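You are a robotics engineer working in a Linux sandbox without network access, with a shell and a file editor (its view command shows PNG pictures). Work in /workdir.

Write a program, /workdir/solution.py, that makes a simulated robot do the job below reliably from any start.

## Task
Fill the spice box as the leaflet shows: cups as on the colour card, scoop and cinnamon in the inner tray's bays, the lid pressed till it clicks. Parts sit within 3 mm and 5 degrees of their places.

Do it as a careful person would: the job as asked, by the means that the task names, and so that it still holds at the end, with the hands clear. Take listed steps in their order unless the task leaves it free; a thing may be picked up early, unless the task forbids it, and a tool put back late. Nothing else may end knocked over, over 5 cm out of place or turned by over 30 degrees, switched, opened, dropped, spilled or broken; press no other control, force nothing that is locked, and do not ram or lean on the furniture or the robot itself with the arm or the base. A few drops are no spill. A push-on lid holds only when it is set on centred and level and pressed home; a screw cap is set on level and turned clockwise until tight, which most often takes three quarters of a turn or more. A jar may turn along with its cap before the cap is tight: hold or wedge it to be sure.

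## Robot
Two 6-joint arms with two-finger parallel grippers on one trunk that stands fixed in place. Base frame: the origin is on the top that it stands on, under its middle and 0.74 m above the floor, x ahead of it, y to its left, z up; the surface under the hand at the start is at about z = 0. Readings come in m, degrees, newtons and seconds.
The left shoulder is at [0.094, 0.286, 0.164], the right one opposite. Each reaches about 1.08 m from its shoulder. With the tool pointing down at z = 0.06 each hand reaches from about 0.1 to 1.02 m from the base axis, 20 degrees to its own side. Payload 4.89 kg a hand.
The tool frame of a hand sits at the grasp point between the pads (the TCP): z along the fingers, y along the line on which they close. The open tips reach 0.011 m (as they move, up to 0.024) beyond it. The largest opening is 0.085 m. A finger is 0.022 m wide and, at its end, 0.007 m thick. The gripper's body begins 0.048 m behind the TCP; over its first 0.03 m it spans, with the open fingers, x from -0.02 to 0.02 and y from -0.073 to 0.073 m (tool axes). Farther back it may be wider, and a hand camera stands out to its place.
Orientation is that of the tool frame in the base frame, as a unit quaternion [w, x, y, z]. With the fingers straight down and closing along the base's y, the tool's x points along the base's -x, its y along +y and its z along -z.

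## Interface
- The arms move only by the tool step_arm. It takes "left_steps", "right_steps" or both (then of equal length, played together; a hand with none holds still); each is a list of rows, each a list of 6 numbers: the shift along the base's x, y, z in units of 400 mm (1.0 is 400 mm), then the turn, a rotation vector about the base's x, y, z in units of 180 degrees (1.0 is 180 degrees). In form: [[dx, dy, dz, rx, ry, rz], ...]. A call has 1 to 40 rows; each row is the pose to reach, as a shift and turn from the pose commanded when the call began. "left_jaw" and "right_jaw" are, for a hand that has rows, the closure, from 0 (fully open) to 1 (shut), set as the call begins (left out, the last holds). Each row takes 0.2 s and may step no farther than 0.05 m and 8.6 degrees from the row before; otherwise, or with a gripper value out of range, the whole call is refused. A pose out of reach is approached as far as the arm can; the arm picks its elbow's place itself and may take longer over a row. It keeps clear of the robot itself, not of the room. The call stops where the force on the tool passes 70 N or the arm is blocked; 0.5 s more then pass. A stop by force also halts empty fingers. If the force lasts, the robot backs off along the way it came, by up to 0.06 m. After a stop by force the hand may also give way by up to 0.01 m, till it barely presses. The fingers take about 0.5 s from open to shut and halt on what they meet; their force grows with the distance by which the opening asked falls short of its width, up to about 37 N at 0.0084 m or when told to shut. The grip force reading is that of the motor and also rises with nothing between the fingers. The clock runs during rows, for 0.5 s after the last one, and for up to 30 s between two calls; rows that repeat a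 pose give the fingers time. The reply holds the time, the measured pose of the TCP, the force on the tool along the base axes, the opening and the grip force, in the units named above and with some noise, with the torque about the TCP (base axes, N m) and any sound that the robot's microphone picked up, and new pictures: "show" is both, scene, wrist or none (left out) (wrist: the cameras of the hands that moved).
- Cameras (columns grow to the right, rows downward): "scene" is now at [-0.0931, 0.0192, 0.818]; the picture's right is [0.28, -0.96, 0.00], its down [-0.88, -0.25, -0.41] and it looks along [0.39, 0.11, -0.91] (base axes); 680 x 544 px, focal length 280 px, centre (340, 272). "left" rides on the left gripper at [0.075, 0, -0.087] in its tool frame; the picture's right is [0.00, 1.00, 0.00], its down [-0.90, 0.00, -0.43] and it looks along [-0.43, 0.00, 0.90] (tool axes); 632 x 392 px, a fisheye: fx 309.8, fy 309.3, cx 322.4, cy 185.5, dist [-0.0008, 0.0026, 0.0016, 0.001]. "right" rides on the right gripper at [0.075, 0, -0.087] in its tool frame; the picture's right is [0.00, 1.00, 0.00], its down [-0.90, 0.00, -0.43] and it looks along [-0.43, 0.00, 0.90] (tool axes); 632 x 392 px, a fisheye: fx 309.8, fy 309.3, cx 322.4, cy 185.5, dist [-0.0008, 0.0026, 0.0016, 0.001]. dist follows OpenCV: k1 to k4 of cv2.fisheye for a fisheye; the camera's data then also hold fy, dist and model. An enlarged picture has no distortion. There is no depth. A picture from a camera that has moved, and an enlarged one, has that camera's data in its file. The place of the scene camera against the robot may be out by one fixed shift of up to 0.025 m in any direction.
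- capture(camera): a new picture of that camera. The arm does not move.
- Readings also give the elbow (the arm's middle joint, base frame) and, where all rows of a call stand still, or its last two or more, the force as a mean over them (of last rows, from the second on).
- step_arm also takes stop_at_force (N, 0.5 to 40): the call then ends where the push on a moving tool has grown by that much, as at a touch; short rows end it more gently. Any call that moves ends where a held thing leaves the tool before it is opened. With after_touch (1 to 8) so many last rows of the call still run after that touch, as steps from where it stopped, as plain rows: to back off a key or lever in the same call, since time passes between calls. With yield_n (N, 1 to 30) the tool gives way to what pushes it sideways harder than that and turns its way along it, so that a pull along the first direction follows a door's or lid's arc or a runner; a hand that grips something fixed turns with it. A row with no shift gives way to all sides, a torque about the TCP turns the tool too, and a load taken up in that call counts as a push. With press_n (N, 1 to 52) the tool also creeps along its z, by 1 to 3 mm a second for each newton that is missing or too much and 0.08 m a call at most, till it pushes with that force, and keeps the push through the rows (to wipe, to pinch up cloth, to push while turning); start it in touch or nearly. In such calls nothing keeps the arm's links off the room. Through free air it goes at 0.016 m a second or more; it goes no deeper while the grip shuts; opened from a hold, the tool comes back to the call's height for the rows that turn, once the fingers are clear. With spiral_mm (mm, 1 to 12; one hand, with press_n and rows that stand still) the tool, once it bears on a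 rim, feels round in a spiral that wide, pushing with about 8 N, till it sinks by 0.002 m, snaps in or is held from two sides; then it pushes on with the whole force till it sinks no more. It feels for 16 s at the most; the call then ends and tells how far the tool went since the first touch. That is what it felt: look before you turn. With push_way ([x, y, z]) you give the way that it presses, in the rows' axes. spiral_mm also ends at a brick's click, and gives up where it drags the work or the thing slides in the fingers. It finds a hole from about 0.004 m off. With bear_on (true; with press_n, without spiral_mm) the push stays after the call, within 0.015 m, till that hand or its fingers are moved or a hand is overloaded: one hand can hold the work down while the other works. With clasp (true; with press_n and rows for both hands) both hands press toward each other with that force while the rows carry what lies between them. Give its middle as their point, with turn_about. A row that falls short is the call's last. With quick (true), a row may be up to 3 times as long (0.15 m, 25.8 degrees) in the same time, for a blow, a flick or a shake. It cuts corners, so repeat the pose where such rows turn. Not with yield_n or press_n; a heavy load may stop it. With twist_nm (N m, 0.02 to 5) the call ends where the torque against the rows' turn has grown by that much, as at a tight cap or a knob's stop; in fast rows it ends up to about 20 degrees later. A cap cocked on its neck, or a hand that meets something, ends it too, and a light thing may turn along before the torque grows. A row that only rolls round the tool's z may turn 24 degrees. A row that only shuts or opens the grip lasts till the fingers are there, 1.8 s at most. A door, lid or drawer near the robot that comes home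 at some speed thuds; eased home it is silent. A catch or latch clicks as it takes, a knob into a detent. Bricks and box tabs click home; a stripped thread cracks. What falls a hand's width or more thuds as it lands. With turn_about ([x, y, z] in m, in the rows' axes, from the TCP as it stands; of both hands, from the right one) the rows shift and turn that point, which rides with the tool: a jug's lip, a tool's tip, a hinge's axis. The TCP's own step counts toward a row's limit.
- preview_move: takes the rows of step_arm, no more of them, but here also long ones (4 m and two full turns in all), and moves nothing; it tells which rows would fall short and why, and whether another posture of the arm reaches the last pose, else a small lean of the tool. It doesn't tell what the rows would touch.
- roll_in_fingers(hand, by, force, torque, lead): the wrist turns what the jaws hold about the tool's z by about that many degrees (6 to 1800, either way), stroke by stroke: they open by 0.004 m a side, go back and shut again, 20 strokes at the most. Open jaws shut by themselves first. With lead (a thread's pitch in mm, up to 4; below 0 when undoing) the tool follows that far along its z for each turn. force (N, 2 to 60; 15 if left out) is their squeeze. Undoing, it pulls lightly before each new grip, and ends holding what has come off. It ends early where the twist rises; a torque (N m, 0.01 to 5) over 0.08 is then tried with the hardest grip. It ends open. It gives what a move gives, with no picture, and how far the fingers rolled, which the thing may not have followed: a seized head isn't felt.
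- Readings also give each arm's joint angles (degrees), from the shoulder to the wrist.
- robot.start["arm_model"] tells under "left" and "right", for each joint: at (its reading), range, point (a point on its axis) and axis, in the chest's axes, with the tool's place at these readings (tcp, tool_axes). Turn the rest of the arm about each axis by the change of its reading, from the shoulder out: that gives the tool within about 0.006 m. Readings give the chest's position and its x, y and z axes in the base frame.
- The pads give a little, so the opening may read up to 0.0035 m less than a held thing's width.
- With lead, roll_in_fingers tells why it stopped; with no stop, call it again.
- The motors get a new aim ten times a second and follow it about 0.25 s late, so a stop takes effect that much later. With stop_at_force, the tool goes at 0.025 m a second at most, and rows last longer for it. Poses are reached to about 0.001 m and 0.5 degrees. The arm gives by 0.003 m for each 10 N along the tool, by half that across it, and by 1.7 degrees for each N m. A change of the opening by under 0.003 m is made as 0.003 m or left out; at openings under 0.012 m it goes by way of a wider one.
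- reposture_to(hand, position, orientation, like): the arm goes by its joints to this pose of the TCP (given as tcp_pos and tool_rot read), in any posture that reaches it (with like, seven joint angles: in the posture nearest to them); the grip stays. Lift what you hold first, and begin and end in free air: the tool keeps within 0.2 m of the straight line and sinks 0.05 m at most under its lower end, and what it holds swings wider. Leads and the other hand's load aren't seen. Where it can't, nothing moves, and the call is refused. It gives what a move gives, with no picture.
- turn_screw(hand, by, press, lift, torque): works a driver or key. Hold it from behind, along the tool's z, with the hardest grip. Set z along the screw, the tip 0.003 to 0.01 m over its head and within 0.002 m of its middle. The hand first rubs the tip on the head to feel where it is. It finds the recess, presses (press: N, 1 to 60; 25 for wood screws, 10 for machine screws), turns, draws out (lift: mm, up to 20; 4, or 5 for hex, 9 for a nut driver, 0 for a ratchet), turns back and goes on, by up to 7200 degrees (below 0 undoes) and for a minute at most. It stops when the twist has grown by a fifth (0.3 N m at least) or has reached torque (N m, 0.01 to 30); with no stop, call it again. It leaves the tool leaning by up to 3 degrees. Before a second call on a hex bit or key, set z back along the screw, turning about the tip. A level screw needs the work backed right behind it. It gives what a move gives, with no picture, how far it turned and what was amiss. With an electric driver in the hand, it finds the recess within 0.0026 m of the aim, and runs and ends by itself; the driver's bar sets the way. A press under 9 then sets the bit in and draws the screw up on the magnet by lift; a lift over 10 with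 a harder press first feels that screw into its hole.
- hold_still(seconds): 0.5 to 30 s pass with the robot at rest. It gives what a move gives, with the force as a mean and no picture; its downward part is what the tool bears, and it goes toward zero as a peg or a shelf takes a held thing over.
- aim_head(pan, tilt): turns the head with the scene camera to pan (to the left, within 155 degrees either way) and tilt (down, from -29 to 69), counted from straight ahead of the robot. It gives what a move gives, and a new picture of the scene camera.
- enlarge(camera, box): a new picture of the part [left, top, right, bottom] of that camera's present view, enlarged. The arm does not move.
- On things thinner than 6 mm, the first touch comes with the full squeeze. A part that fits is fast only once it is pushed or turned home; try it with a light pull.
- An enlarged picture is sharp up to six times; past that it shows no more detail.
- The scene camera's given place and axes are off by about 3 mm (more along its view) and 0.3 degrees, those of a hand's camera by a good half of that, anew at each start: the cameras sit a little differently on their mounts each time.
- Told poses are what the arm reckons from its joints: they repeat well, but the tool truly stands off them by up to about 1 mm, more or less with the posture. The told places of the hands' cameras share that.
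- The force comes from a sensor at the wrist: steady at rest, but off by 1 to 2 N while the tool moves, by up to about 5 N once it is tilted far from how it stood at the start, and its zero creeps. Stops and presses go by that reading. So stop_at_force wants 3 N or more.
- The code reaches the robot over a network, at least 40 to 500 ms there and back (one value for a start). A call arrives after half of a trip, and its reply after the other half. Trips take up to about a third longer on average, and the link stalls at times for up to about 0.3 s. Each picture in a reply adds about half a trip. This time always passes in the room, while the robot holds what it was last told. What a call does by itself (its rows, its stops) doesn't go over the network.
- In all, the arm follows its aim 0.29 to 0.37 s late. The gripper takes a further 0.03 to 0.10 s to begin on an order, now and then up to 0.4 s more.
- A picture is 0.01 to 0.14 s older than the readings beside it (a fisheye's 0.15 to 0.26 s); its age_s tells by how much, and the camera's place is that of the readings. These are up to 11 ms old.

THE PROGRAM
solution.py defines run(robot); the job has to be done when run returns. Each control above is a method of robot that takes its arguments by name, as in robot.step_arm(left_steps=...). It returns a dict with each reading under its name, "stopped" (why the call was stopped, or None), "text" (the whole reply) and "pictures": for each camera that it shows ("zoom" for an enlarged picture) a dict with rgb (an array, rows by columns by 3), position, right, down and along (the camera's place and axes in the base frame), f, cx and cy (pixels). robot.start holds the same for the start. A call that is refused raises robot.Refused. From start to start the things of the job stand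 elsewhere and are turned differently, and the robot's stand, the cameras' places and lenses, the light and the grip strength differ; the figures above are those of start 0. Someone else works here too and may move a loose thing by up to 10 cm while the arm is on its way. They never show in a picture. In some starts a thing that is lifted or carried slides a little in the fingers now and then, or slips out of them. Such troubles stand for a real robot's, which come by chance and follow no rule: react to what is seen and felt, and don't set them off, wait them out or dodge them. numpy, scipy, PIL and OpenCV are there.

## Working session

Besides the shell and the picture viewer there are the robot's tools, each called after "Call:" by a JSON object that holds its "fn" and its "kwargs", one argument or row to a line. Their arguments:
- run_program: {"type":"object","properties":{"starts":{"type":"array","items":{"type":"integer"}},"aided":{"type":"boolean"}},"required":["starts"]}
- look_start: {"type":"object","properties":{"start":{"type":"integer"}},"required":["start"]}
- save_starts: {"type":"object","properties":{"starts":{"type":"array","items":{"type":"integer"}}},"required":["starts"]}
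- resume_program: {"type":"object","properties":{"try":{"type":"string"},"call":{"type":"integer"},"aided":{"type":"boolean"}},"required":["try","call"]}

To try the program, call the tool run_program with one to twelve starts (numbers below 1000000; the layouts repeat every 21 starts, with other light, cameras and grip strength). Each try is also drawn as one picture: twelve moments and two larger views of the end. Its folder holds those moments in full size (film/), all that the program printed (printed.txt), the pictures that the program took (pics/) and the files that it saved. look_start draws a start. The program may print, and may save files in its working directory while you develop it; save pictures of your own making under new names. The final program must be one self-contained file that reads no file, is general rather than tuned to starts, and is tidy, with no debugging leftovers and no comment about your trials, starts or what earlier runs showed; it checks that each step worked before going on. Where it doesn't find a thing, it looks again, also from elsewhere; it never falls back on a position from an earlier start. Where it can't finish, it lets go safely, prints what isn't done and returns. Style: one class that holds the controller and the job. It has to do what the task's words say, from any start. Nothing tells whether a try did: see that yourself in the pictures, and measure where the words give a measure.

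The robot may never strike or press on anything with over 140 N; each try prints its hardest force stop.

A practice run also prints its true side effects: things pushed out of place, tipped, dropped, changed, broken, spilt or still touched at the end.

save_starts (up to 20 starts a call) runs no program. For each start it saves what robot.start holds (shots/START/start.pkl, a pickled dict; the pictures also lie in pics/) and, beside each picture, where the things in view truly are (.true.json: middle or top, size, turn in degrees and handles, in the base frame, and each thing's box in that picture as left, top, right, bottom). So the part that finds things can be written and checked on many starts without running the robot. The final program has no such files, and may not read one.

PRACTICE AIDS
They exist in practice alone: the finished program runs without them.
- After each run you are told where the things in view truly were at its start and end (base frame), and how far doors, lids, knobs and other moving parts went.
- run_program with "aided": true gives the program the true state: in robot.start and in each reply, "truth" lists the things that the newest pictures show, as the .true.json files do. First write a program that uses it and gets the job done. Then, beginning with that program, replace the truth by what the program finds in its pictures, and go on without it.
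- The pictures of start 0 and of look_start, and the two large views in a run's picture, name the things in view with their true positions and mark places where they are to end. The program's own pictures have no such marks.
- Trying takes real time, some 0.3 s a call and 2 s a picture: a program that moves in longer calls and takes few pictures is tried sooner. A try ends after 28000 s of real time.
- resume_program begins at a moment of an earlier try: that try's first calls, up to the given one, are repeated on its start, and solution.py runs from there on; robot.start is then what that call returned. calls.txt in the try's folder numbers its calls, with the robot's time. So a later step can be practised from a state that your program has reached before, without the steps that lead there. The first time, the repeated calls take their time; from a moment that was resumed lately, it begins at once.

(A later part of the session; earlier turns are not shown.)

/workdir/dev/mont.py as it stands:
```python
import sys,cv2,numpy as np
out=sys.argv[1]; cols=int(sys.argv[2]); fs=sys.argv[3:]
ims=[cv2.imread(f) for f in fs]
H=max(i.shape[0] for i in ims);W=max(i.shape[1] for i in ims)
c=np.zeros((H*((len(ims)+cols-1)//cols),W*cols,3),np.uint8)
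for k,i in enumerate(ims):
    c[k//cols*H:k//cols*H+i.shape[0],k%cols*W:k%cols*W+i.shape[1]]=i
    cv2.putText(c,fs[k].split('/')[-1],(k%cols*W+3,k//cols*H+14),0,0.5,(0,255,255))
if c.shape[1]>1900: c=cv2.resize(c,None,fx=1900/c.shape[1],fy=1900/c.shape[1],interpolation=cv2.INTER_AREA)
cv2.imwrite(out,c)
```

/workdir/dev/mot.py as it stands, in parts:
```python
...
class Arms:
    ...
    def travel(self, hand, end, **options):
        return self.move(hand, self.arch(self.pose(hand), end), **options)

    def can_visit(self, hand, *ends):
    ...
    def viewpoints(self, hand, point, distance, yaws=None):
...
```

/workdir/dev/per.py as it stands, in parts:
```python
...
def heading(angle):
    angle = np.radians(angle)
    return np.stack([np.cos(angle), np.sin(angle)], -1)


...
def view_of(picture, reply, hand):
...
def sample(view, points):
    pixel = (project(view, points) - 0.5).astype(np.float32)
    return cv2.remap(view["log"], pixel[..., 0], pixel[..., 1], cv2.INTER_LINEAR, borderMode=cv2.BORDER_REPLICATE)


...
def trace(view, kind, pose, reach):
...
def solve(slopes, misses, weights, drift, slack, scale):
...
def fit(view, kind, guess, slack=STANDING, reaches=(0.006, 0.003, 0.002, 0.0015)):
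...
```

Call:
{"fn": "run_program", "kwargs": {
  "starts": [1,8,9,15],
  "aided": true
}}

```text
start 1: the program ran to its end; ended at 85 s after 103 calls; force stops 0; side effects: none; picture: runs/014_start1/film.png
truly, at the start (base frame, m): spice box middle [0.146, 0.198, 0.037], turned -31.0 degrees; salt cup middle [0.359, 0.276, 0.019], turned 93.0 degrees; turmeric cup middle [0.345, 0.111, 0.019], turned 1.0 degrees; chilli cup middle [0.463, 0.123, 0.019], turned -93.0 degrees; cardamom cup middle [0.188, 0.574, 0.019], turned -144.0 degrees; mustard seed cup middle [0.244, 0.386, 0.019], turned -146.0 degrees; coriander cup middle [0.417, 0.411, 0.019], turned 98.0 degrees; cumin cup middle [0.402, 0.545, 0.019], turned 5.0 degrees; inner tray middle [0.216, -0.086, 0.014], turned 53.0 degrees; spice scoop middle [0.447, -0.227, 0.007], turned -93.0 degrees; cinnamon bundle middle [0.24, -0.274, 0.009], turned -57.0 degrees; spice box lid middle [0.458, -0.038, 0.02], turned -90.0 degrees; spice box leaflet middle [0.639, 0.289, 0.133], turned -88.0 degrees; colour card middle [0.677, -0.161, 0.124], turned -90.0 degrees
truly, at the end (base frame, m): spice box middle [0.146, 0.198, 0.037], turned -31.0 degrees; salt cup middle [0.359, 0.276, 0.019], turned 93.0 degrees; turmeric cup middle [0.345, 0.111, 0.019], turned 1.0 degrees; chilli cup middle [0.463, 0.123, 0.019], turned -93.0 degrees; cardamom cup middle [0.188, 0.574, 0.019], turned -144.0 degrees; mustard seed cup middle [0.244, 0.386, 0.019], turned -146.0 degrees; coriander cup middle [0.417, 0.411, 0.019], turned 98.0 degrees; cumin cup middle [0.402, 0.545, 0.019], turned 5.0 degrees; inner tray middle [0.216, -0.086, 0.014], turned 53.0 degrees; spice scoop middle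 [0.447, -0.227, 0.007], turned -93.0 degrees; cinnamon bundle middle [0.24, -0.274, 0.009], turned -57.0 degrees; spice box lid middle [0.458, -0.038, 0.02], turned -90.0 degrees; spice box leaflet middle [0.639, 0.289, 0.133], turned -88.0 degrees; colour card middle [0.677, -0.161, 0.124], turned -90.0 degrees
po
NOLOOK cal right 0
   no right [0.106, 0.211, 0.197, 162.078, 19.0, 0.0] right hand would fall short: row 2, 3, 4, 5, 6, 7 (row 2: the arm would meet the other arm; short by 0.008 m and 15.0 degrees; another posture of the 
   no right [0.103, 0.196, 0.197, 182.078, 19.0, 0.0] right hand would fall short: row 2, 3, 4, 5, 6, 7, 8 (row 2: the arm would meet the other arm; short by 0.006 m and 12.0 degrees; another posture of t
   no right [0.107, 0.182, 0.197, 202.078, 19.0, 0.0] right hand would fall short: row 2, 3, 4, 5, 6, 7, 8 (row 2: the arm would meet the other arm; short by 0.006 m and 14.0 degrees; another posture of t
   no right [0.09, 0.216, 0.19, 162.078, 27.0, 0.0] right hand would fall short: row 2, 3, 4, 5, 6, 7 (row 2: the arm would meet the other arm; short by 0.008 m and 13.0 degrees; another posture of the 
   no right [0.124, 0.205, 0.203, 162.078, 10.0, 0.0] right hand would fall short: row 2, 3, 4, 5, 6, 7 (row 2: the arm would meet the other arm; short by 0.006 m and 16.0 degrees; another posture of the 
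   no right [0.087, 0.196, 0.19, 182.078, 27.0, 0.0] right hand would fall short: row 2, 3, 4, 5, 6, 7, 8 (row 2: the arm would meet the other arm; short by 0.006 m and 10.0 degrees; another posture of t
   no right [0.123, 0.197, 0.203, 182.078, 10.0, 0.0] right hand would fall short: row 2, 3, 4, 5, 6, 7, 8 (row 2: the arm would meet the other arm; short by 0.005 m and 14.0 degrees; another posture of t
   no right [0.125, 0.189, 0.203, 202.078, 10.0, 0.0] right hand would fall short: row 2, 3, 4, 5, 6, 7, 8 (row 2: the arm would meet the other arm; short by 0.005 m and 15.0 degrees; another posture of t
   no right [0.075, 0.221, 0.181, 162.078, 35.0, 0.0] right hand would fall short: row 2, 3, 4, 5, 6, 7 (row 2: the arm would meet the other arm; short by 0.007 m and 10.0 degrees; another posture of the 
   no right [0.071, 0.195, 0.181, 182.078, 35.0, 0.0] right hand would fall short: row 2, 3, 4, 5, 6, 7, 8 (row 2: the arm would meet the other arm; short by 0.004 m and 7.0 degrees; another posture of th
   no right [0.061, 0.225, 0.169, 162.078, 43.0, 0.0] right hand would fall short: row 2, 3, 4, 5, 6, 7 (row 2: the arm would meet the other arm; short by 0.004 m and 4.0 degrees; another posture of the a
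   no right [0.057, 0.195, 0.169, 182.078, 43.0, 0.0] right hand would fall short: row 3, 4, 5, 6, 7, 8 (row 3: the arm would meet the other arm; short by 0.023 m and 32.0 degrees; another posture of the 
NOLOOK cal right 100

start 8: the program ran to its end; ended at 114 s after 91 calls; force stops 0; side effects: none; picture: runs/014_start8/film.png
truly, at the start (base frame, m): spice box middle [0.204, 0.045, 0.037], turned 84.0 degrees; salt cup middle [0.276, 0.202, 0.019], turned 176.0 degrees; turmeric cup middle [0.416, 0.473, 0.019], turned 67.0 degrees; chilli cup middle [0.332, 0.348, 0.019], turned -125.0 degrees; cardamom cup middle [0.197, 0.374, 0.019], turned 39.0 degrees; mustard seed cup middle [0.45, 0.143, 0.019], turned 154.0 degrees; coriander cup middle [0.111, 0.215, 0.019], turned 50.0 degrees; cumin cup middle [0.456, 0.302, 0.019], turned 17.0 degrees; inner tray middle [0.201, -0.209, 0.014], turned -13.0 degrees; spice scoop middle [0.185, -0.391, 0.007], turned 49.0 degrees; cinnamon bundle middle [0.471, -0.331, 0.009], turned 61.0 degrees; spice box lid middle [0.446, -0.113, 0.02], turned -91.0 degrees; colour card middle [0.682, -0.085, 0.124], turned -90.0 degrees; spice box leaflet middle [0.64, 0.291, 0.133], turned -86.0 degrees
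truly, at the end (base frame, m): spice box middle [0.204, 0.045, 0.037], turned 84.0 degrees; salt cup middle [0.276, 0.202, 0.019], turned 176.0 degrees; turmeric cup middle [0.416, 0.473, 0.019], turned 67.0 degrees; chilli cup middle [0.332, 0.348, 0.019], turned -125.0 degrees; cardamom cup middle [0.197, 0.374, 0.019], turned 39.0 degrees; mustard seed cup middle [0.45, 0.143, 0.019], turned 154.0 degrees; coriander cup middle [0.111, 0.215, 0.019], turned 50.0 degrees; cumin cup middle [0.456, 0.302, 0.019], turned 17.0 degrees; inner tray middle [0.201, -0.209, 0.014], turned -13.0 degrees; spice scoop middle [0.185, -0.391, 0.007], turned 49.0 degrees; cinnamon bundle middle [0.471, -0.331, 0.009], turned 61.0 degrees; spice box lid middle [0.446, -0.113, 0.02], turned -91.0 degrees; spice box leaflet middle [0.64, 0.291, 0.133], turned -86.0 degrees; colour card middle [0.682, -0.085, 0.124], turned -90.0 degrees
dict_keys(['stopped', 'text', 'taken', 'truth', 'pictures'])

start 9: the program ran to its end; ended at 104 s after 91 calls; force stops 0; side effects: none; picture: runs/014_start9/film.png
truly, at the start (base frame, m): spice box middle [0.226, 0.012, 0.037], turned -102.0 degrees; salt cup middle [0.407, 0.093, 0.019], turned 133.0 degrees; chilli cup middle [0.097, 0.238, 0.019], turned -8.0 degrees; cardamom cup middle [0.312, 0.187, 0.019], turned 176.0 degrees; mustard seed cup middle [0.28, 0.446, 0.019], turned 65.0 degrees; coriander cup middle [0.382, 0.497, 0.019], turned -134.0 degrees; cumin cup middle [0.223, 0.217, 0.019], turned -69.0 degrees; inner tray middle [0.072, -0.239, 0.014], turned -149.0 degrees; spice scoop middle [0.278, -0.46, 0.007], turned 96.0 degrees; cinnamon bundle middle [0.399, -0.391, 0.009], turned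 29.0 degrees; spice box lid middle [0.423, -0.14, 0.02], turned -90.0 degrees; colour card middle [0.632, -0.185, 0.124], turned -90.0 degrees; spice box leaflet middle [0.607, 0.244, 0.133], turned -89.0 degrees
truly, at the end (base frame, m): spice box middle [0.226, 0.012, 0.037], turned -102.0 degrees; salt cup middle [0.407, 0.093, 0.019], turned 133.0 degrees; turmeric cup middle [0.173, 0.363, 0.019], turned 62.0 degrees; chilli cup middle [0.097, 0.238, 0.019], turned -8.0 degrees; cardamom cup middle [0.312, 0.187, 0.019], turned 176.0 degrees; mustard seed cup middle [0.28, 0.446, 0.019], turned 65.0 degrees; coriander cup middle [0.382, 0.497, 0.019], turned -134.0 degrees; cumin cup middle [0.223, 0.217, 0.019], turned -69.0 degrees; inner tray middle [0.072, -0.239, 0.014], turned -149.0 degrees; spice scoop middle [0.278, -0.46, 0.007], turned 96.0 degrees; cinnamon bundle middle [0.399, -0.391, 0.009], turned 29.0 degrees; spice box lid middle [0.423, -0.14, 0.02], turned -90.0 degrees; colour card middle [0.632, -0.185, 0.124], turned -90.0 degrees; spice box leaflet middle [0.607, 0.244, 0.133], turned -89.0 degrees
dict_keys(['stopped', 'text', 'taken', 'truth', 'pictures'])

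start 15: the program ran to its end; ended at 104 s after 100 calls; force stops 0; side effects: none; picture: runs/014_start15/film.png
truly, at the start (base frame, m): spice box middle [0.237, 0.152, 0.037], turned -91.0 degrees; salt cup middle [0.195, 0.31, 0.019], turned -118.0 degrees; turmeric cup middle [0.312, 0.522, 0.019], turned -26.0 degrees; chilli cup middle [0.196, 0.402, 0.019], turned 127.0 degrees; cardamom cup middle [0.373, 0.614, 0.019], turned -74.0 degrees; mustard seed cup middle [0.289, 0.385, 0.019], turned -152.0 degrees; coriander cup middle [0.427, 0.312, 0.019], turned 119.0 degrees; cumin cup middle [0.173, 0.51, 0.019], turned -105.0 degrees; inner tray middle [0.192, -0.095, 0.014], turned 173.0 degrees; spice scoop middle [0.043, -0.258, 0.007], turned 179.0 degrees; cinnamon bundle middle [0.283, -0.28, 0.009], turned 150.0 degrees; spice box lid middle [0.423, 0.01, 0.02], turned -90.0 degrees; spice box leaflet middle [0.6, 0.388, 0.133], turned -96.0 degrees; colour card middle [0.632, -0.035, 0.124], turned -90.0 degrees
truly, at the end (base frame, m): spice box middle [0.237, 0.152, 0.037], turned -91.0 degrees; salt cup middle [0.195, 0.31, 0.019], turned -118.0 degrees; turmeric cup middle [0.312, 0.522, 0.019], turned -26.0 degrees; chilli cup middle [0.196, 0.402, 0.019], turned 127.0 degrees; cardamom cup middle [0.373, 0.614, 0.019], turned -74.0 degrees; mustard seed cup middle [0.289, 0.385, 0.019], turned -152.0 degrees; coriander cup middle [0.427, 0.312, 0.019], turned 119.0 degrees; cumin cup middle [0.173, 0.51, 0.019], turned -105.0 degrees; inner tray middle [0.192, -0.095, 0.014], turned 173.0 degrees; spice scoop middle [0.043, -0.258, 0.007], turned 179.0 degrees; cinnamon bundle middle [0.283, -0.28, 0.009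], turned 150.0 degrees; spice box lid middle [0.423, 0.01, 0.02], turned -90.0 degrees; spice box leaflet middle [0.6, 0.388, 0.133], turned -96.0 degrees
reaches the last pose 
   no right [0.199, 0.171, 0.197, 152.806, 19.0, 0.0] right hand would fall short: row 4, 5, 6, 7 (row 4: the arm would meet the other arm; short by 0.009 m and 17.0 degrees; another posture of the arm re
   no right [0.195, 0.157, 0.197, 172.806, 19.0, 0.0] right hand would fall short: row 4, 5, 6, 7, 8 (row 4: the arm would meet the other arm; short by 0.004 m and 8.0 degrees; another posture of the arm 
   no right [0.196, 0.143, 0.197, 192.806, 19.0, 0.0] right hand would fall short: row 4, 5, 6, 7, 8 (row 4: the arm would meet the other arm; short by 0.006 m and 14.0 degrees; another posture of the arm
   no right [0.184, 0.179, 0.19, 152.806, 27.0, 0.0] right hand would fall short: row 4, 5, 6, 7 (row 4: the arm would meet the other arm; short by 0.01 m and 16.0 degrees; another posture of the arm rea
   no right [0.217, 0.162, 0.203, 152.806, 10.0, 0.0] right hand would fall short: row 4, 5, 6, 7 (row 4: the arm would meet the other arm; short by 0.006 m and 14.0 degrees; no clear posture reaches the 
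   no right [0.178, 0.159, 0.19, 172.806, 27.0, 0.0] right hand would fall short: row 4, 5, 6, 7, 8 (row 4: the arm would meet the other arm; short by 0.004 m and 7.0 degrees; another posture of the arm 
   no right [0.214, 0.155, 0.203, 172.806, 10.0, 0.0] right hand would fall short: row 4, 5, 6, 7, 8 (row 4: the arm would meet the other arm; short by 0.002 m and 5.0 degrees; another posture of the arm 
   no right [0.179, 0.139, 0.19, 192.806, 27.0, 0.0] right hand would fall short: row 4, 5, 6, 7, 8 (row 4: the arm would meet the other arm; short by 0.006 m and 12.0 degrees; another posture of the arm
   no right [0.215, 0.147, 0.203, 192.806, 10.0, 0.0] right hand would fall short: row 4, 5, 6, 7, 8 (row 4: the arm would meet the other arm; short by 0.003 m and 10.0 degrees; another posture of the arm
   no right [0.17, 0.186, 0.181, 152.806, 35.0, 0.0] right hand would fall short: row 4, 5, 6, 7 (row 4: the arm would meet the other arm; short by 0.011 m and 15.0 degrees; another posture of the arm re
   no right [0.163, 0.161, 0.181, 172.806, 35.0, 0.0] right hand would fall short: row 4, 5, 6, 7, 8 (row 4: the arm would meet the other arm; short by 0.003 m and 5.0 degrees; another posture of the arm 
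   no right [0.158, 0.193, 0.169, 152.806, 43.0, 0.0] right hand would fall short: row 4, 5, 6, 7 (row 4: the arm would meet the other arm; short by 0.014 m and 17.0 degrees; another posture of the arm re
NOLOOK cal right 100
```

```bash
cd /workdir && cat > dev/exp.py <<'E'
class Ex(Arms):
    def run(s):
        b=np.array([.146,.198]); s.working='right'
        s.travel('right',np.array([.3,-.1,.2,40,0,0]))
        for az,d,z in((54,.41,.3),(54,.55,.3),(75,.41,.3),(75,.55,.3),(90,.55,.3),(105,.55,.3),(105,.41,.3),(125,.5,.3)):
            p=np.r_[s.base['left']+d*heading(az),z,az,0,0]
            ok=s.travel('left',p)
            o=''
            for a in(0,60,120,180):
                o+=' '+''.join('01'[s.can_visit('right',np.r_[b+.059*heading(a),.054,a+k,0,0])] for k in(0,180))
            o+=' | '+''.join('01'[s.can_visit('right',np.r_[b,.08,k,0,0])] for k in(-60,0,90,180))+' | '
            for y in(-20,30,82,130,180):
                o+=' '+''.join('01'[s.can_visit('right',v)] for v in s.viewpoints('right',np.r_[b,.074],.23,[y])[:2])
            print(az,d,z,ok,s.reply['left_elbow'],o)
        s.robot.aim_head(pan=70,tilt=35)
def run(robot): Ex(robot).run()
E
cat dev/per.py dev/mot.py dev/exp.py > solution.py
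```

```text
(no output)
```

Call:
{"fn": "run_program", "kwargs": {
  "starts": [1],
  "aided": true
}}

```text
start 1: the program ran to its end; ended at 43 s after 178 calls; force stops 0; side effects: none; picture: runs/015_start1/film.png
truly, at the start (base frame, m): spice box middle [0.146, 0.198, 0.037], turned -31.0 degrees; salt cup middle [0.359, 0.276, 0.019], turned 93.0 degrees; turmeric cup middle [0.345, 0.111, 0.019], turned 1.0 degrees; chilli cup middle [0.463, 0.123, 0.019], turned -93.0 degrees; cardamom cup middle [0.188, 0.574, 0.019], turned -144.0 degrees; mustard seed cup middle [0.244, 0.386, 0.019], turned -146.0 degrees; coriander cup middle [0.417, 0.411, 0.019], turned 98.0 degrees; cumin cup middle [0.402, 0.545, 0.019], turned 5.0 degrees; inner tray middle [0.216, -0.086, 0.014], turned 53.0 degrees; spice scoop middle [0.447, -0.227, 0.007], turned -93.0 degrees; cinnamon bundle middle [0.24, -0.274, 0.009], turned -57.0 degrees; spice box lid middle [0.458, -0.038, 0.02], turned -90.0 degrees; spice box leaflet middle [0.639, 0.289, 0.133], turned -88.0 degrees; colour card middle [0.677, -0.161, 0.124], turned -90.0 degrees
truly, at the end (base frame, m): spice box middle [0.146, 0.198, 0.037], turned -31.0 degrees; salt cup middle [0.359, 0.276, 0.019], turned 93.0 degrees; turmeric cup middle [0.345, 0.111, 0.019], turned 1.0 degrees; chilli cup middle [0.463, 0.123, 0.019], turned -93.0 degrees; cardamom cup middle [0.188, 0.574, 0.019], turned -144.0 degrees; mustard seed cup middle [0.244, 0.386, 0.019], turned -146.0 degrees; coriander cup middle [0.417, 0.411, 0.019], turned 98.0 degrees; cumin cup middle [0.402, 0.545, 0.019], turned 5.0 degrees; inner tray middle [0.216, -0.086, 0.014], turned 53.0 degrees;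 spice scoop middle [0.447, -0.227, 0.007], turned -93.0 degrees; cinnamon bundle middle [0.24, -0.274, 0.009], turned -57.0 degrees; spice box lid middle [0.458, -0.038, 0.02], turned -90.0 degrees; colour card middle [0.677, -0.161, 0.124], turned -90.0 degrees
54 0.41 0.3 True [0.0369, 0.32, 0.5759]  11 00 00 11 | 1111 |  11 00 00 0 11
54 0.55 0.3 True [0.0818, 0.4569, 0.5871]  11 00 00 11 | 1111 |  11 00 01 1 11
75 0.41 0.3 True [0.074, 0.3178, 0.5762]  11 10 10 11 | 1111 |  11 01 00 1 11
75 0.55 0.3 True [0.068, 0.464, 0.5871]  11 10 10 11 | 1111 |  11 11 11 1 11
90 0.55 0.3 True [0.056, 0.4641, 0.5869]  11 10 11 11 | 1111 |  11 11 11 1 11
105 0.55 0.3 True [0.0451, 0.4619, 0.5871]  11 10 11 11 | 1111 |  11 11 11 1 11
105 0.41 0.3 True [0.1239, 0.338, 0.5759]  11 10 11 11 | 1111 |  11 11 11 1 11
125 0.5 0.3 True [0.0691, 0.4221, 0.5889]  11 10 11 11 | 1111 |  11 11 11 1 11
```

```bash
cd /workdir && ls runs/015_start1/pics | tail -3; python dev/mont.py /tmp/m1.png 2 $(ls runs/015_start1/pics/*scene.png | tail -1) $(ls runs/015_start1/film/* | tail -1); ls runs/015_start1/film
```

```text
000_scene.png
185_scene.json
185_scene.png
00_0s.png
01_7s.png
02_12s.png
03_12s.png
04_17s.png
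05_22s.png
06_27s.png
07_32s.png
08_39s.png
09_39s.png
10_43s.png
11_43s.png
```

View /tmp/m1.png

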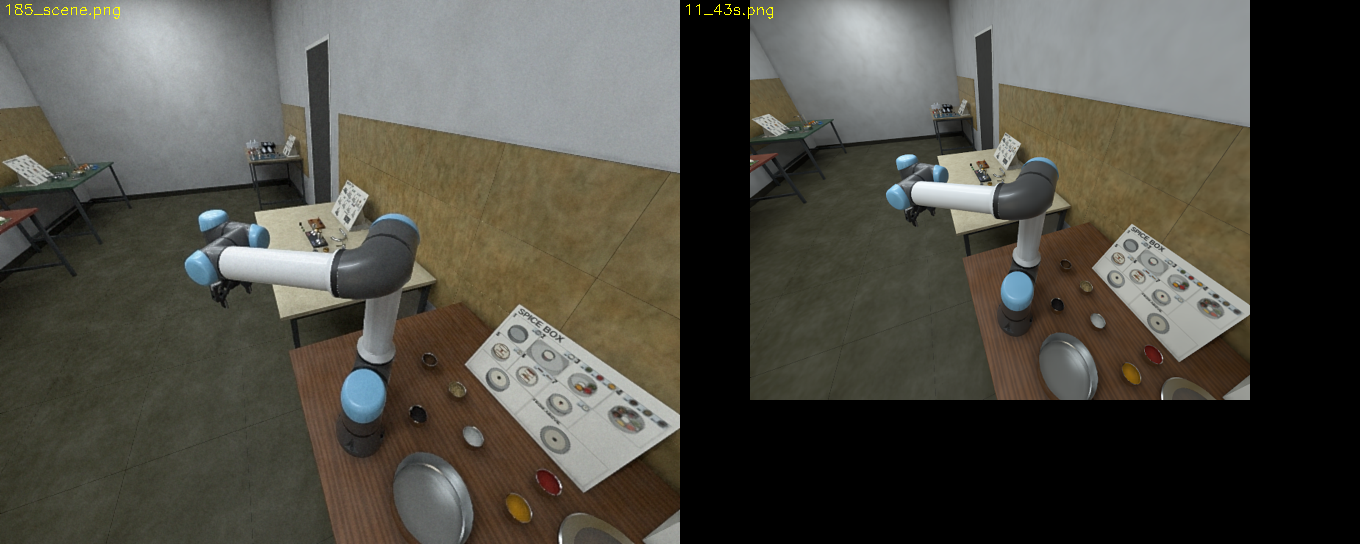

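```bash
cd /workdir
cat > dev/ds.py <<'E'
import sys; sys.path.insert(0,'/workdir/dev')
from per import *
import pickle,glob,os
KIND=lambda n:'cup' if 'cup' in n else {'spice box':'box','inner tray':'tray','cinnamon bundle':'cinnamon','spice scoop':'scoop','spice box lid':'lid'}.get(n)
def tp(t): return np.array([*t['centre'][:2],t['foot_top_z'][0],t['yaw'],0,0])
def corrected(v,c):
    v=dict(v); v['position']=v['position']+v['tool']@c[:3]; v['axes']=Rotation.from_rotvec(v['tool']@c[3:]).as_matrix()@v['axes']; return v
def calib(views,box):
    x=np.r_[np.zeros(6),box[:2]]; x0=x.copy(); slack=np.array([.002]*3+[.003]*3+[.05]*2)
    for reach in(.008,.004,.002,.0015):
        A=[];M=[];W=[]
        for v in views:
            c=corrected(v,x[:6]); P,m,r,w,s=trace(c,'box',np.r_[x[6:],box[2:]],reach)
            A.append(np.c_[-m@v['tool'],np.cross(m,P-c['position'])@v['tool'],m[:,:2]]);M.append(r);W.append(w)
        A=np.vstack(A);M=np.hstack(M);W=np.hstack(W); st=solve(A,M,W,x-x0,slack,reach*.7); x+=st
    return x,np.median(np.abs(M+A@st))
def load(f):
    D=pickle.load(open(f,'rb')); T={}
    for d in D:
        d['v']=view_of(d['pic'],d['reply'],d['hand'])
        for t in d['truth'] or []: T[t['name']]=t
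    C={}
    for h in('left','right'):
        V=[d['v'] for d in D if d['hand']==h and d['tag']=='cal_z']
        C[h]=calib(V,tp(T['spice box']))[0] if len(V)>1 else None
    for d in D:
        d['c']=C[d['hand']] is not None
        if d['c']: d['v0']=d['v']; d['v']=corrected(d['v'],C[d['hand']][:6])
    return D,T
E
cat > /tmp/t2.py <<'E'
import sys; sys.path.insert(0,'dev')
from ds import *
R={}
for f in sorted(glob.glob('runs/014*/data.pkl')):
    D,T=load(f); b=tp(T['spice box'])
    for h in('left','right'):
        for tag in('cal','cal_z'):
            V=[d['v0'] for d in D if d['hand']==h and d['tag']==tag and d['c']]
            if V: x,r=calib(V,b); print(f,h,tag,len(V),(x[:3]*1e3).round(1),np.degrees(x[3:6]).round(2),((x[6:]-b[:2])*1e3).round(1),round(r*1e3,2))
    for d in D:
        n=d['tag'].replace('_z','')
        if n in T and d['c']:
            g=tp(T[n]); p,q,res=fit(d['v'],KIND(n),g); p2,q2,_=fit(d['v'],KIND(n),p,np.array([.01,.01,.01,10,1e-2,1e-2]))
            R.setdefault(d['tag'],[]).append(np.r_[((p-g)*[1e3,1e3,0,1,0,0])[[0,1,3]],q,p2[2]*1e3,q2])
for k in sorted(R): print(k.ljust(20),'  '.join(' '.join('%4.1f'%x for x in r)+'|' for r in R[k]))
E
python /tmp/t2.py; python - <<'E'
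import pickle,cv2,glob,os
fs=[]
for s in (9,15):
    D=pickle.load(open(f'/workdir/runs/014_start{s}/data.pkl','rb'))
    for i,d in enumerate([d for d in D if d['tag']=='survey'][:7]):
        if (s==9 and i in(0,1,3,4,5,6)) or (s==15 and i in (1,3,4)):
            cv2.imwrite(f'/tmp/s{s}_{i}.png',d['pic']['rgb'][:,:,::-1]); fs.append(f'/tmp/s{s}_{i}.png')
os.system('python /workdir/dev/mont.py /tmp/m1.png 3 '+' '.join(fs))
E
```

```text
runs/014_start1/data.pkl left cal 3 [-0.9  1.3  1.2] [-0.04 -0.01 -0.01] [-0.  0.] 0.11
runs/014_start1/data.pkl left cal_z 3 [-0.7  1.2  1. ] [-0.04 -0.01 -0.01] [-0.1 -0.1] 0.1
runs/014_start15/data.pkl left cal 3 [ 0.9  0.7 -2.5] [-0.03  0.   -0.01] [2.2 0. ] 0.27
runs/014_start15/data.pkl left cal_z 3 [ 1.1  0.5 -3. ] [-0.02  0.01 -0.  ] [2.2 0. ] 0.11
runs/014_start15/data.pkl right cal 2 [ 1.5  0.9 -4.7] [-0.03 -0.   -0.01] [2.1 0.3] 0.26
runs/014_start15/data.pkl right cal_z 2 [ 1.8  0.9 -5. ] [-0.03  0.   -0.01] [1.9 0.5] 0.1
runs/014_start8/data.pkl left cal 3 [ 0.4 -1.7  2.2] [0.05 0.05 0.01] [-0.3 -1.6] 0.26
runs/014_start8/data.pkl left cal_z 3 [ 0.7 -1.8  1.8] [0.06 0.05 0.01] [-0.4 -1.4] 0.1
runs/014_start8/data.pkl right cal 3 [ 1.   0.5 -3.7] [-0.01 -0.03 -0.02] [ 0.  -0.9] 0.27
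runs/014_start8/data.pkl right cal_z 3 [ 1.2  0.4 -4.1] [-0.01 -0.03 -0.01] [ 0.  -0.8] 0.1
runs/014_start9/data.pkl left cal 3 [0.  1.3 0.7] [-0.06  0.02 -0.02] [-0.4  0.6] 0.25
runs/014_start9/data.pkl left cal_z 3 [0.3 1.2 0.6] [-0.05  0.03 -0.02] [-0.5  0.7] 0.1
runs/014_start9/data.pkl right cal 3 [ 1.6  0.  -6.1] [ 0.02 -0.03  0.01] [-0.7  1. ] 0.26
runs/014_start9/data.pkl right cal_z 3 [ 1.8 -0.1 -6.4] [ 0.01 -0.02  0.01] [-0.9  1.1] 0.11
cardamom cup         -1.1 -0.3 -0.0  0.8  3.3  0.9|   1.4 -0.1 -0.0  0.7  2.8  0.9|  -0.5 -1.4  0.0  0.7  3.6  0.9|  -0.5  0.5 -0.0  0.8  3.3  1.0|
cardamom cup_z       -0.9  0.1  0.0  0.8  3.9  0.9|   1.5  0.3 -0.0  0.9  3.7  0.9|  -0.4 -1.2  0.0  0.9  3.8  1.0|  -0.5  0.5 -0.0  0.9  4.0  1.0|
chilli cup           -1.2 -0.2 -0.0  0.8  3.4  1.0|   0.8  0.2 -0.0  0.6  1.9  0.9|  -0.2 -1.6  0.0  0.8  2.3  1.0|  -0.4  1.1 -0.0  0.7  1.9  0.9|
chilli cup_z         -0.8 -0.1 -0.0  0.7  4.6  1.0|   0.7  0.4 -0.0  1.0  3.8  1.0|  -0.0 -1.3  0.0  0.9  3.9  1.0|  -0.2  1.2  0.0  0.9  3.7  0.9|
cinnamon bundle       0.7 -0.2  0.2  0.9  2.0  0.9|  -0.3 -0.8 -0.0  0.8  4.7  0.9|   0.0  0.7  0.1  0.9  3.9  0.9|
cinnamon bundle_z     0.6  0.1  0.1  0.9  5.3  0.9|   0.1 -0.1 -0.0  0.9  5.4  1.0|   1.0  1.2 -0.0  0.9  5.1  1.0|
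coriander cup        -1.2  0.9 -0.0  0.8  4.1  1.0|   1.2 -0.6 -0.0  0.6  5.2  1.0|  -0.2 -0.5  0.0  0.7  3.3  0.8|  -0.4  0.7 -0.0  0.7  3.7  0.9|
coriander cup_z      -1.2  1.2  0.0  0.6  4.4  1.0|   1.1 -0.6 -0.0  0.6  4.9  1.0|  -0.0 -0.7 -0.0  0.7  3.5  0.9|  -0.3  1.2 -0.0  0.8  4.1  1.0|
cumin cup            -0.5 -0.3 -0.0  0.8  3.8  0.9|   0.7 -0.2 -0.0  0.6  2.6  0.9|  -0.2 -1.0  0.0  0.6  3.1  1.0|  -0.9  0.1  0.0  0.8  2.4  0.9|
cumin cup_z          -0.2 -0.1 -0.0  0.6  4.8  0.9|   0.7 -0.3  0.0  0.8  3.9  1.0|  -0.2 -0.8  0.0  0.9  4.2  1.0|  -0.7  0.2 -0.0  1.0  3.9  1.0|
inner tray            0.9 -0.1  0.1  0.7  2.1  0.8|  -0.1 -0.8  0.2  0.7  1.7  0.9|  -0.5  0.5  0.1  0.7  2.1  0.8|
inner tray_z          0.7  0.1  0.2  0.8  1.7  0.9|  -0.1 -0.6  0.3  0.8  1.9  0.9|  -0.6  0.7  0.1  0.8  1.7  0.9|
mustard seed cup     -1.2  0.3 -0.0  0.9  2.8  1.0|   2.0 -0.1 -0.0  0.7  1.8  0.9|  -1.1 -1.4  0.0  0.8  2.2  0.9|  -0.6  0.5 -0.0  0.8  1.1  0.9|
mustard seed cup_z   -1.3  0.5  0.0  0.9  4.3  1.0|   1.9  0.0 -0.0  0.9  3.9  1.0|  -0.8 -1.4  0.0  0.9  4.2  1.0|  -0.5  0.8 -0.0  1.0  3.8  1.0|
salt cup             -1.4  0.6 -0.0  0.7  4.3  0.8|   1.3 -0.1 -0.0  0.6  4.5  0.7|  -0.3 -1.6 -0.0  0.5  3.0  0.6|   1.0  0.2 -0.0  0.4  4.9  0.6|
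salt cup_z           -1.4  0.5 -0.0  0.6  3.4  0.7|   2.0 -0.4  0.0  0.6  3.1  0.6|  -0.6 -1.6 -0.0  0.5 -3.9  0.5|   1.1  0.6  0.0  0.4  4.5  0.6|
spice box lid         1.1 -0.6  0.0  0.8  1.2  0.9|   0.1 -0.7 -0.0  0.7 -0.7  0.6|  -0.4  0.5 -0.0  0.7  1.4  0.8|
spice box lid_z       1.7 -0.2 -0.0  0.6  1.1  0.7|   0.9 -0.3 -0.0  0.6  0.3  0.6|   0.5  0.8 -0.0  0.7  0.9  0.6|
spice scoop           1.5 -0.6  1.5  0.7  3.8  0.7|  -0.9 -1.1  0.0  0.9  2.0  0.9|   0.5 -0.1  0.3  0.8  2.1  0.7|
spice scoop_z         1.0  0.3 -0.7  0.7  1.6  0.7|  -0.6 -1.0 -0.7  0.7  1.4  0.7|   0.2  0.3  0.5  0.7  1.5  0.7|
turmeric cup         -1.2  0.8 -0.0  0.8  2.8  1.0|   0.6 -0.0 -0.0  0.7  1.2  0.9|  -0.2 -1.2  0.0  0.8  2.0  1.0|  -0.7  0.6 -0.0  0.6  2.5  0.9|
turmeric cup_z       -0.9  0.7 -0.0  0.9  3.8  1.0|   0.7  0.3 -0.0  1.0  3.4  1.0|   0.0 -1.0  0.0  0.9  3.6  1.0|  -0.6  0.7  0.0  0.9  3.9  1.0|
```

View /tmp/m1.png

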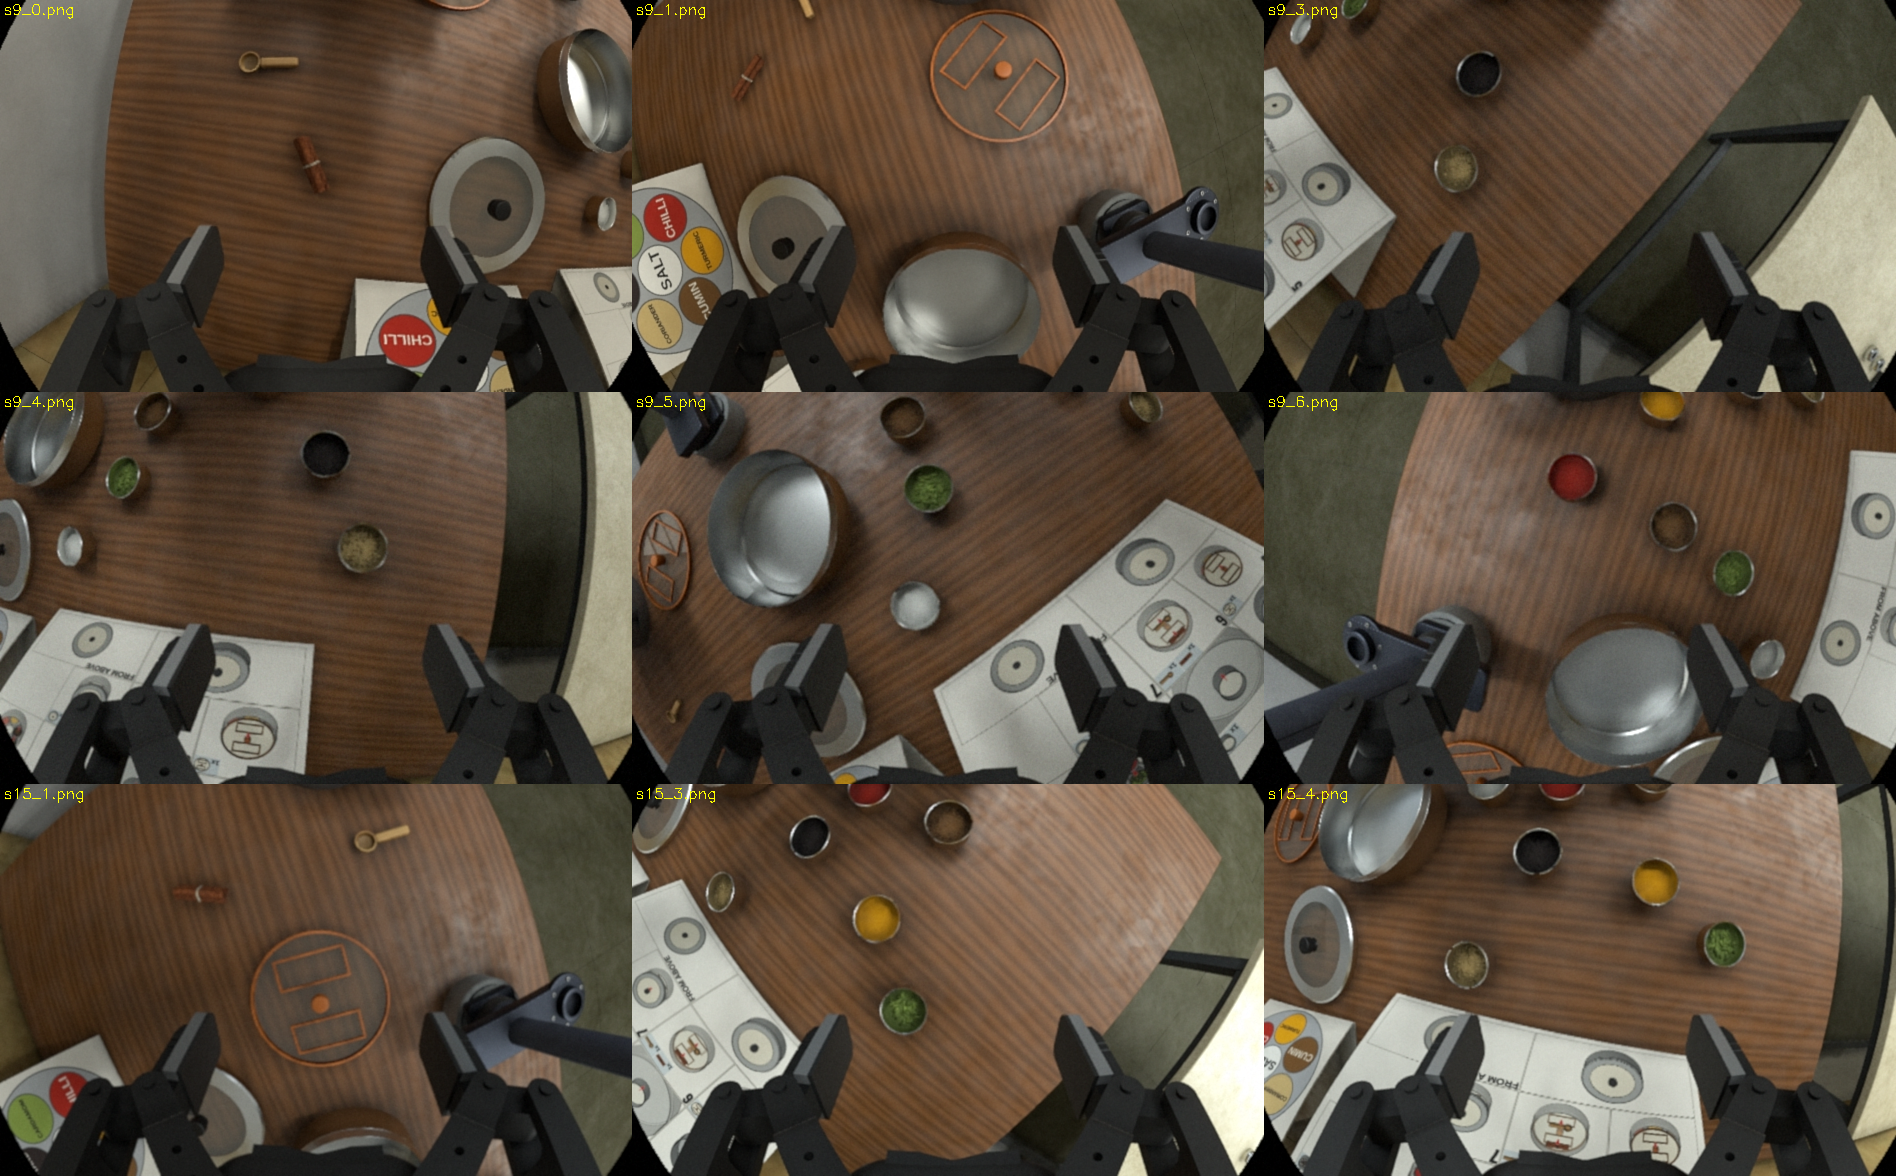

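```bash
cd /workdir && cat > /tmp/t3.py <<'E'
import sys; sys.path.insert(0,'dev')
from ds import *
def orth(v,p,z,half,n):
    g=(np.arange(n)-n/2+.5)*2*half/n
    P=np.stack(np.broadcast_arrays(p[0]-g[:,None],p[1]-g[None,:],z),-1)
    return np.clip(np.exp(sample(v,P))-12,0,255).astype(np.uint8)[:,:,::-1]
rows=[]
for f in sorted(glob.glob('runs/014*/data.pkl')):
    D,T=load(f); row=[]
    for n in['salt cup','cumin cup','coriander cup','mustard seed cup']:
        d=[d for d in D if d['tag']==n+'_z'][0]; p=fit(d['v'],'cup',tp(T[n]))[0]
        row.append(orth(d['v'],p,.038,.034,310))
    for n in['spice scoop','cinnamon bundle']:
        d=[d for d in D if d['tag']==n+'_z'][0]; row.append(orth(d['v'],tp(T[n]),.008,.045,310))
    rows.append(np.hstack(row))
cv2.imwrite('/tmp/m1.png',np.vstack(rows))
E
python /tmp/t3.py
```

```text
(no output)
```

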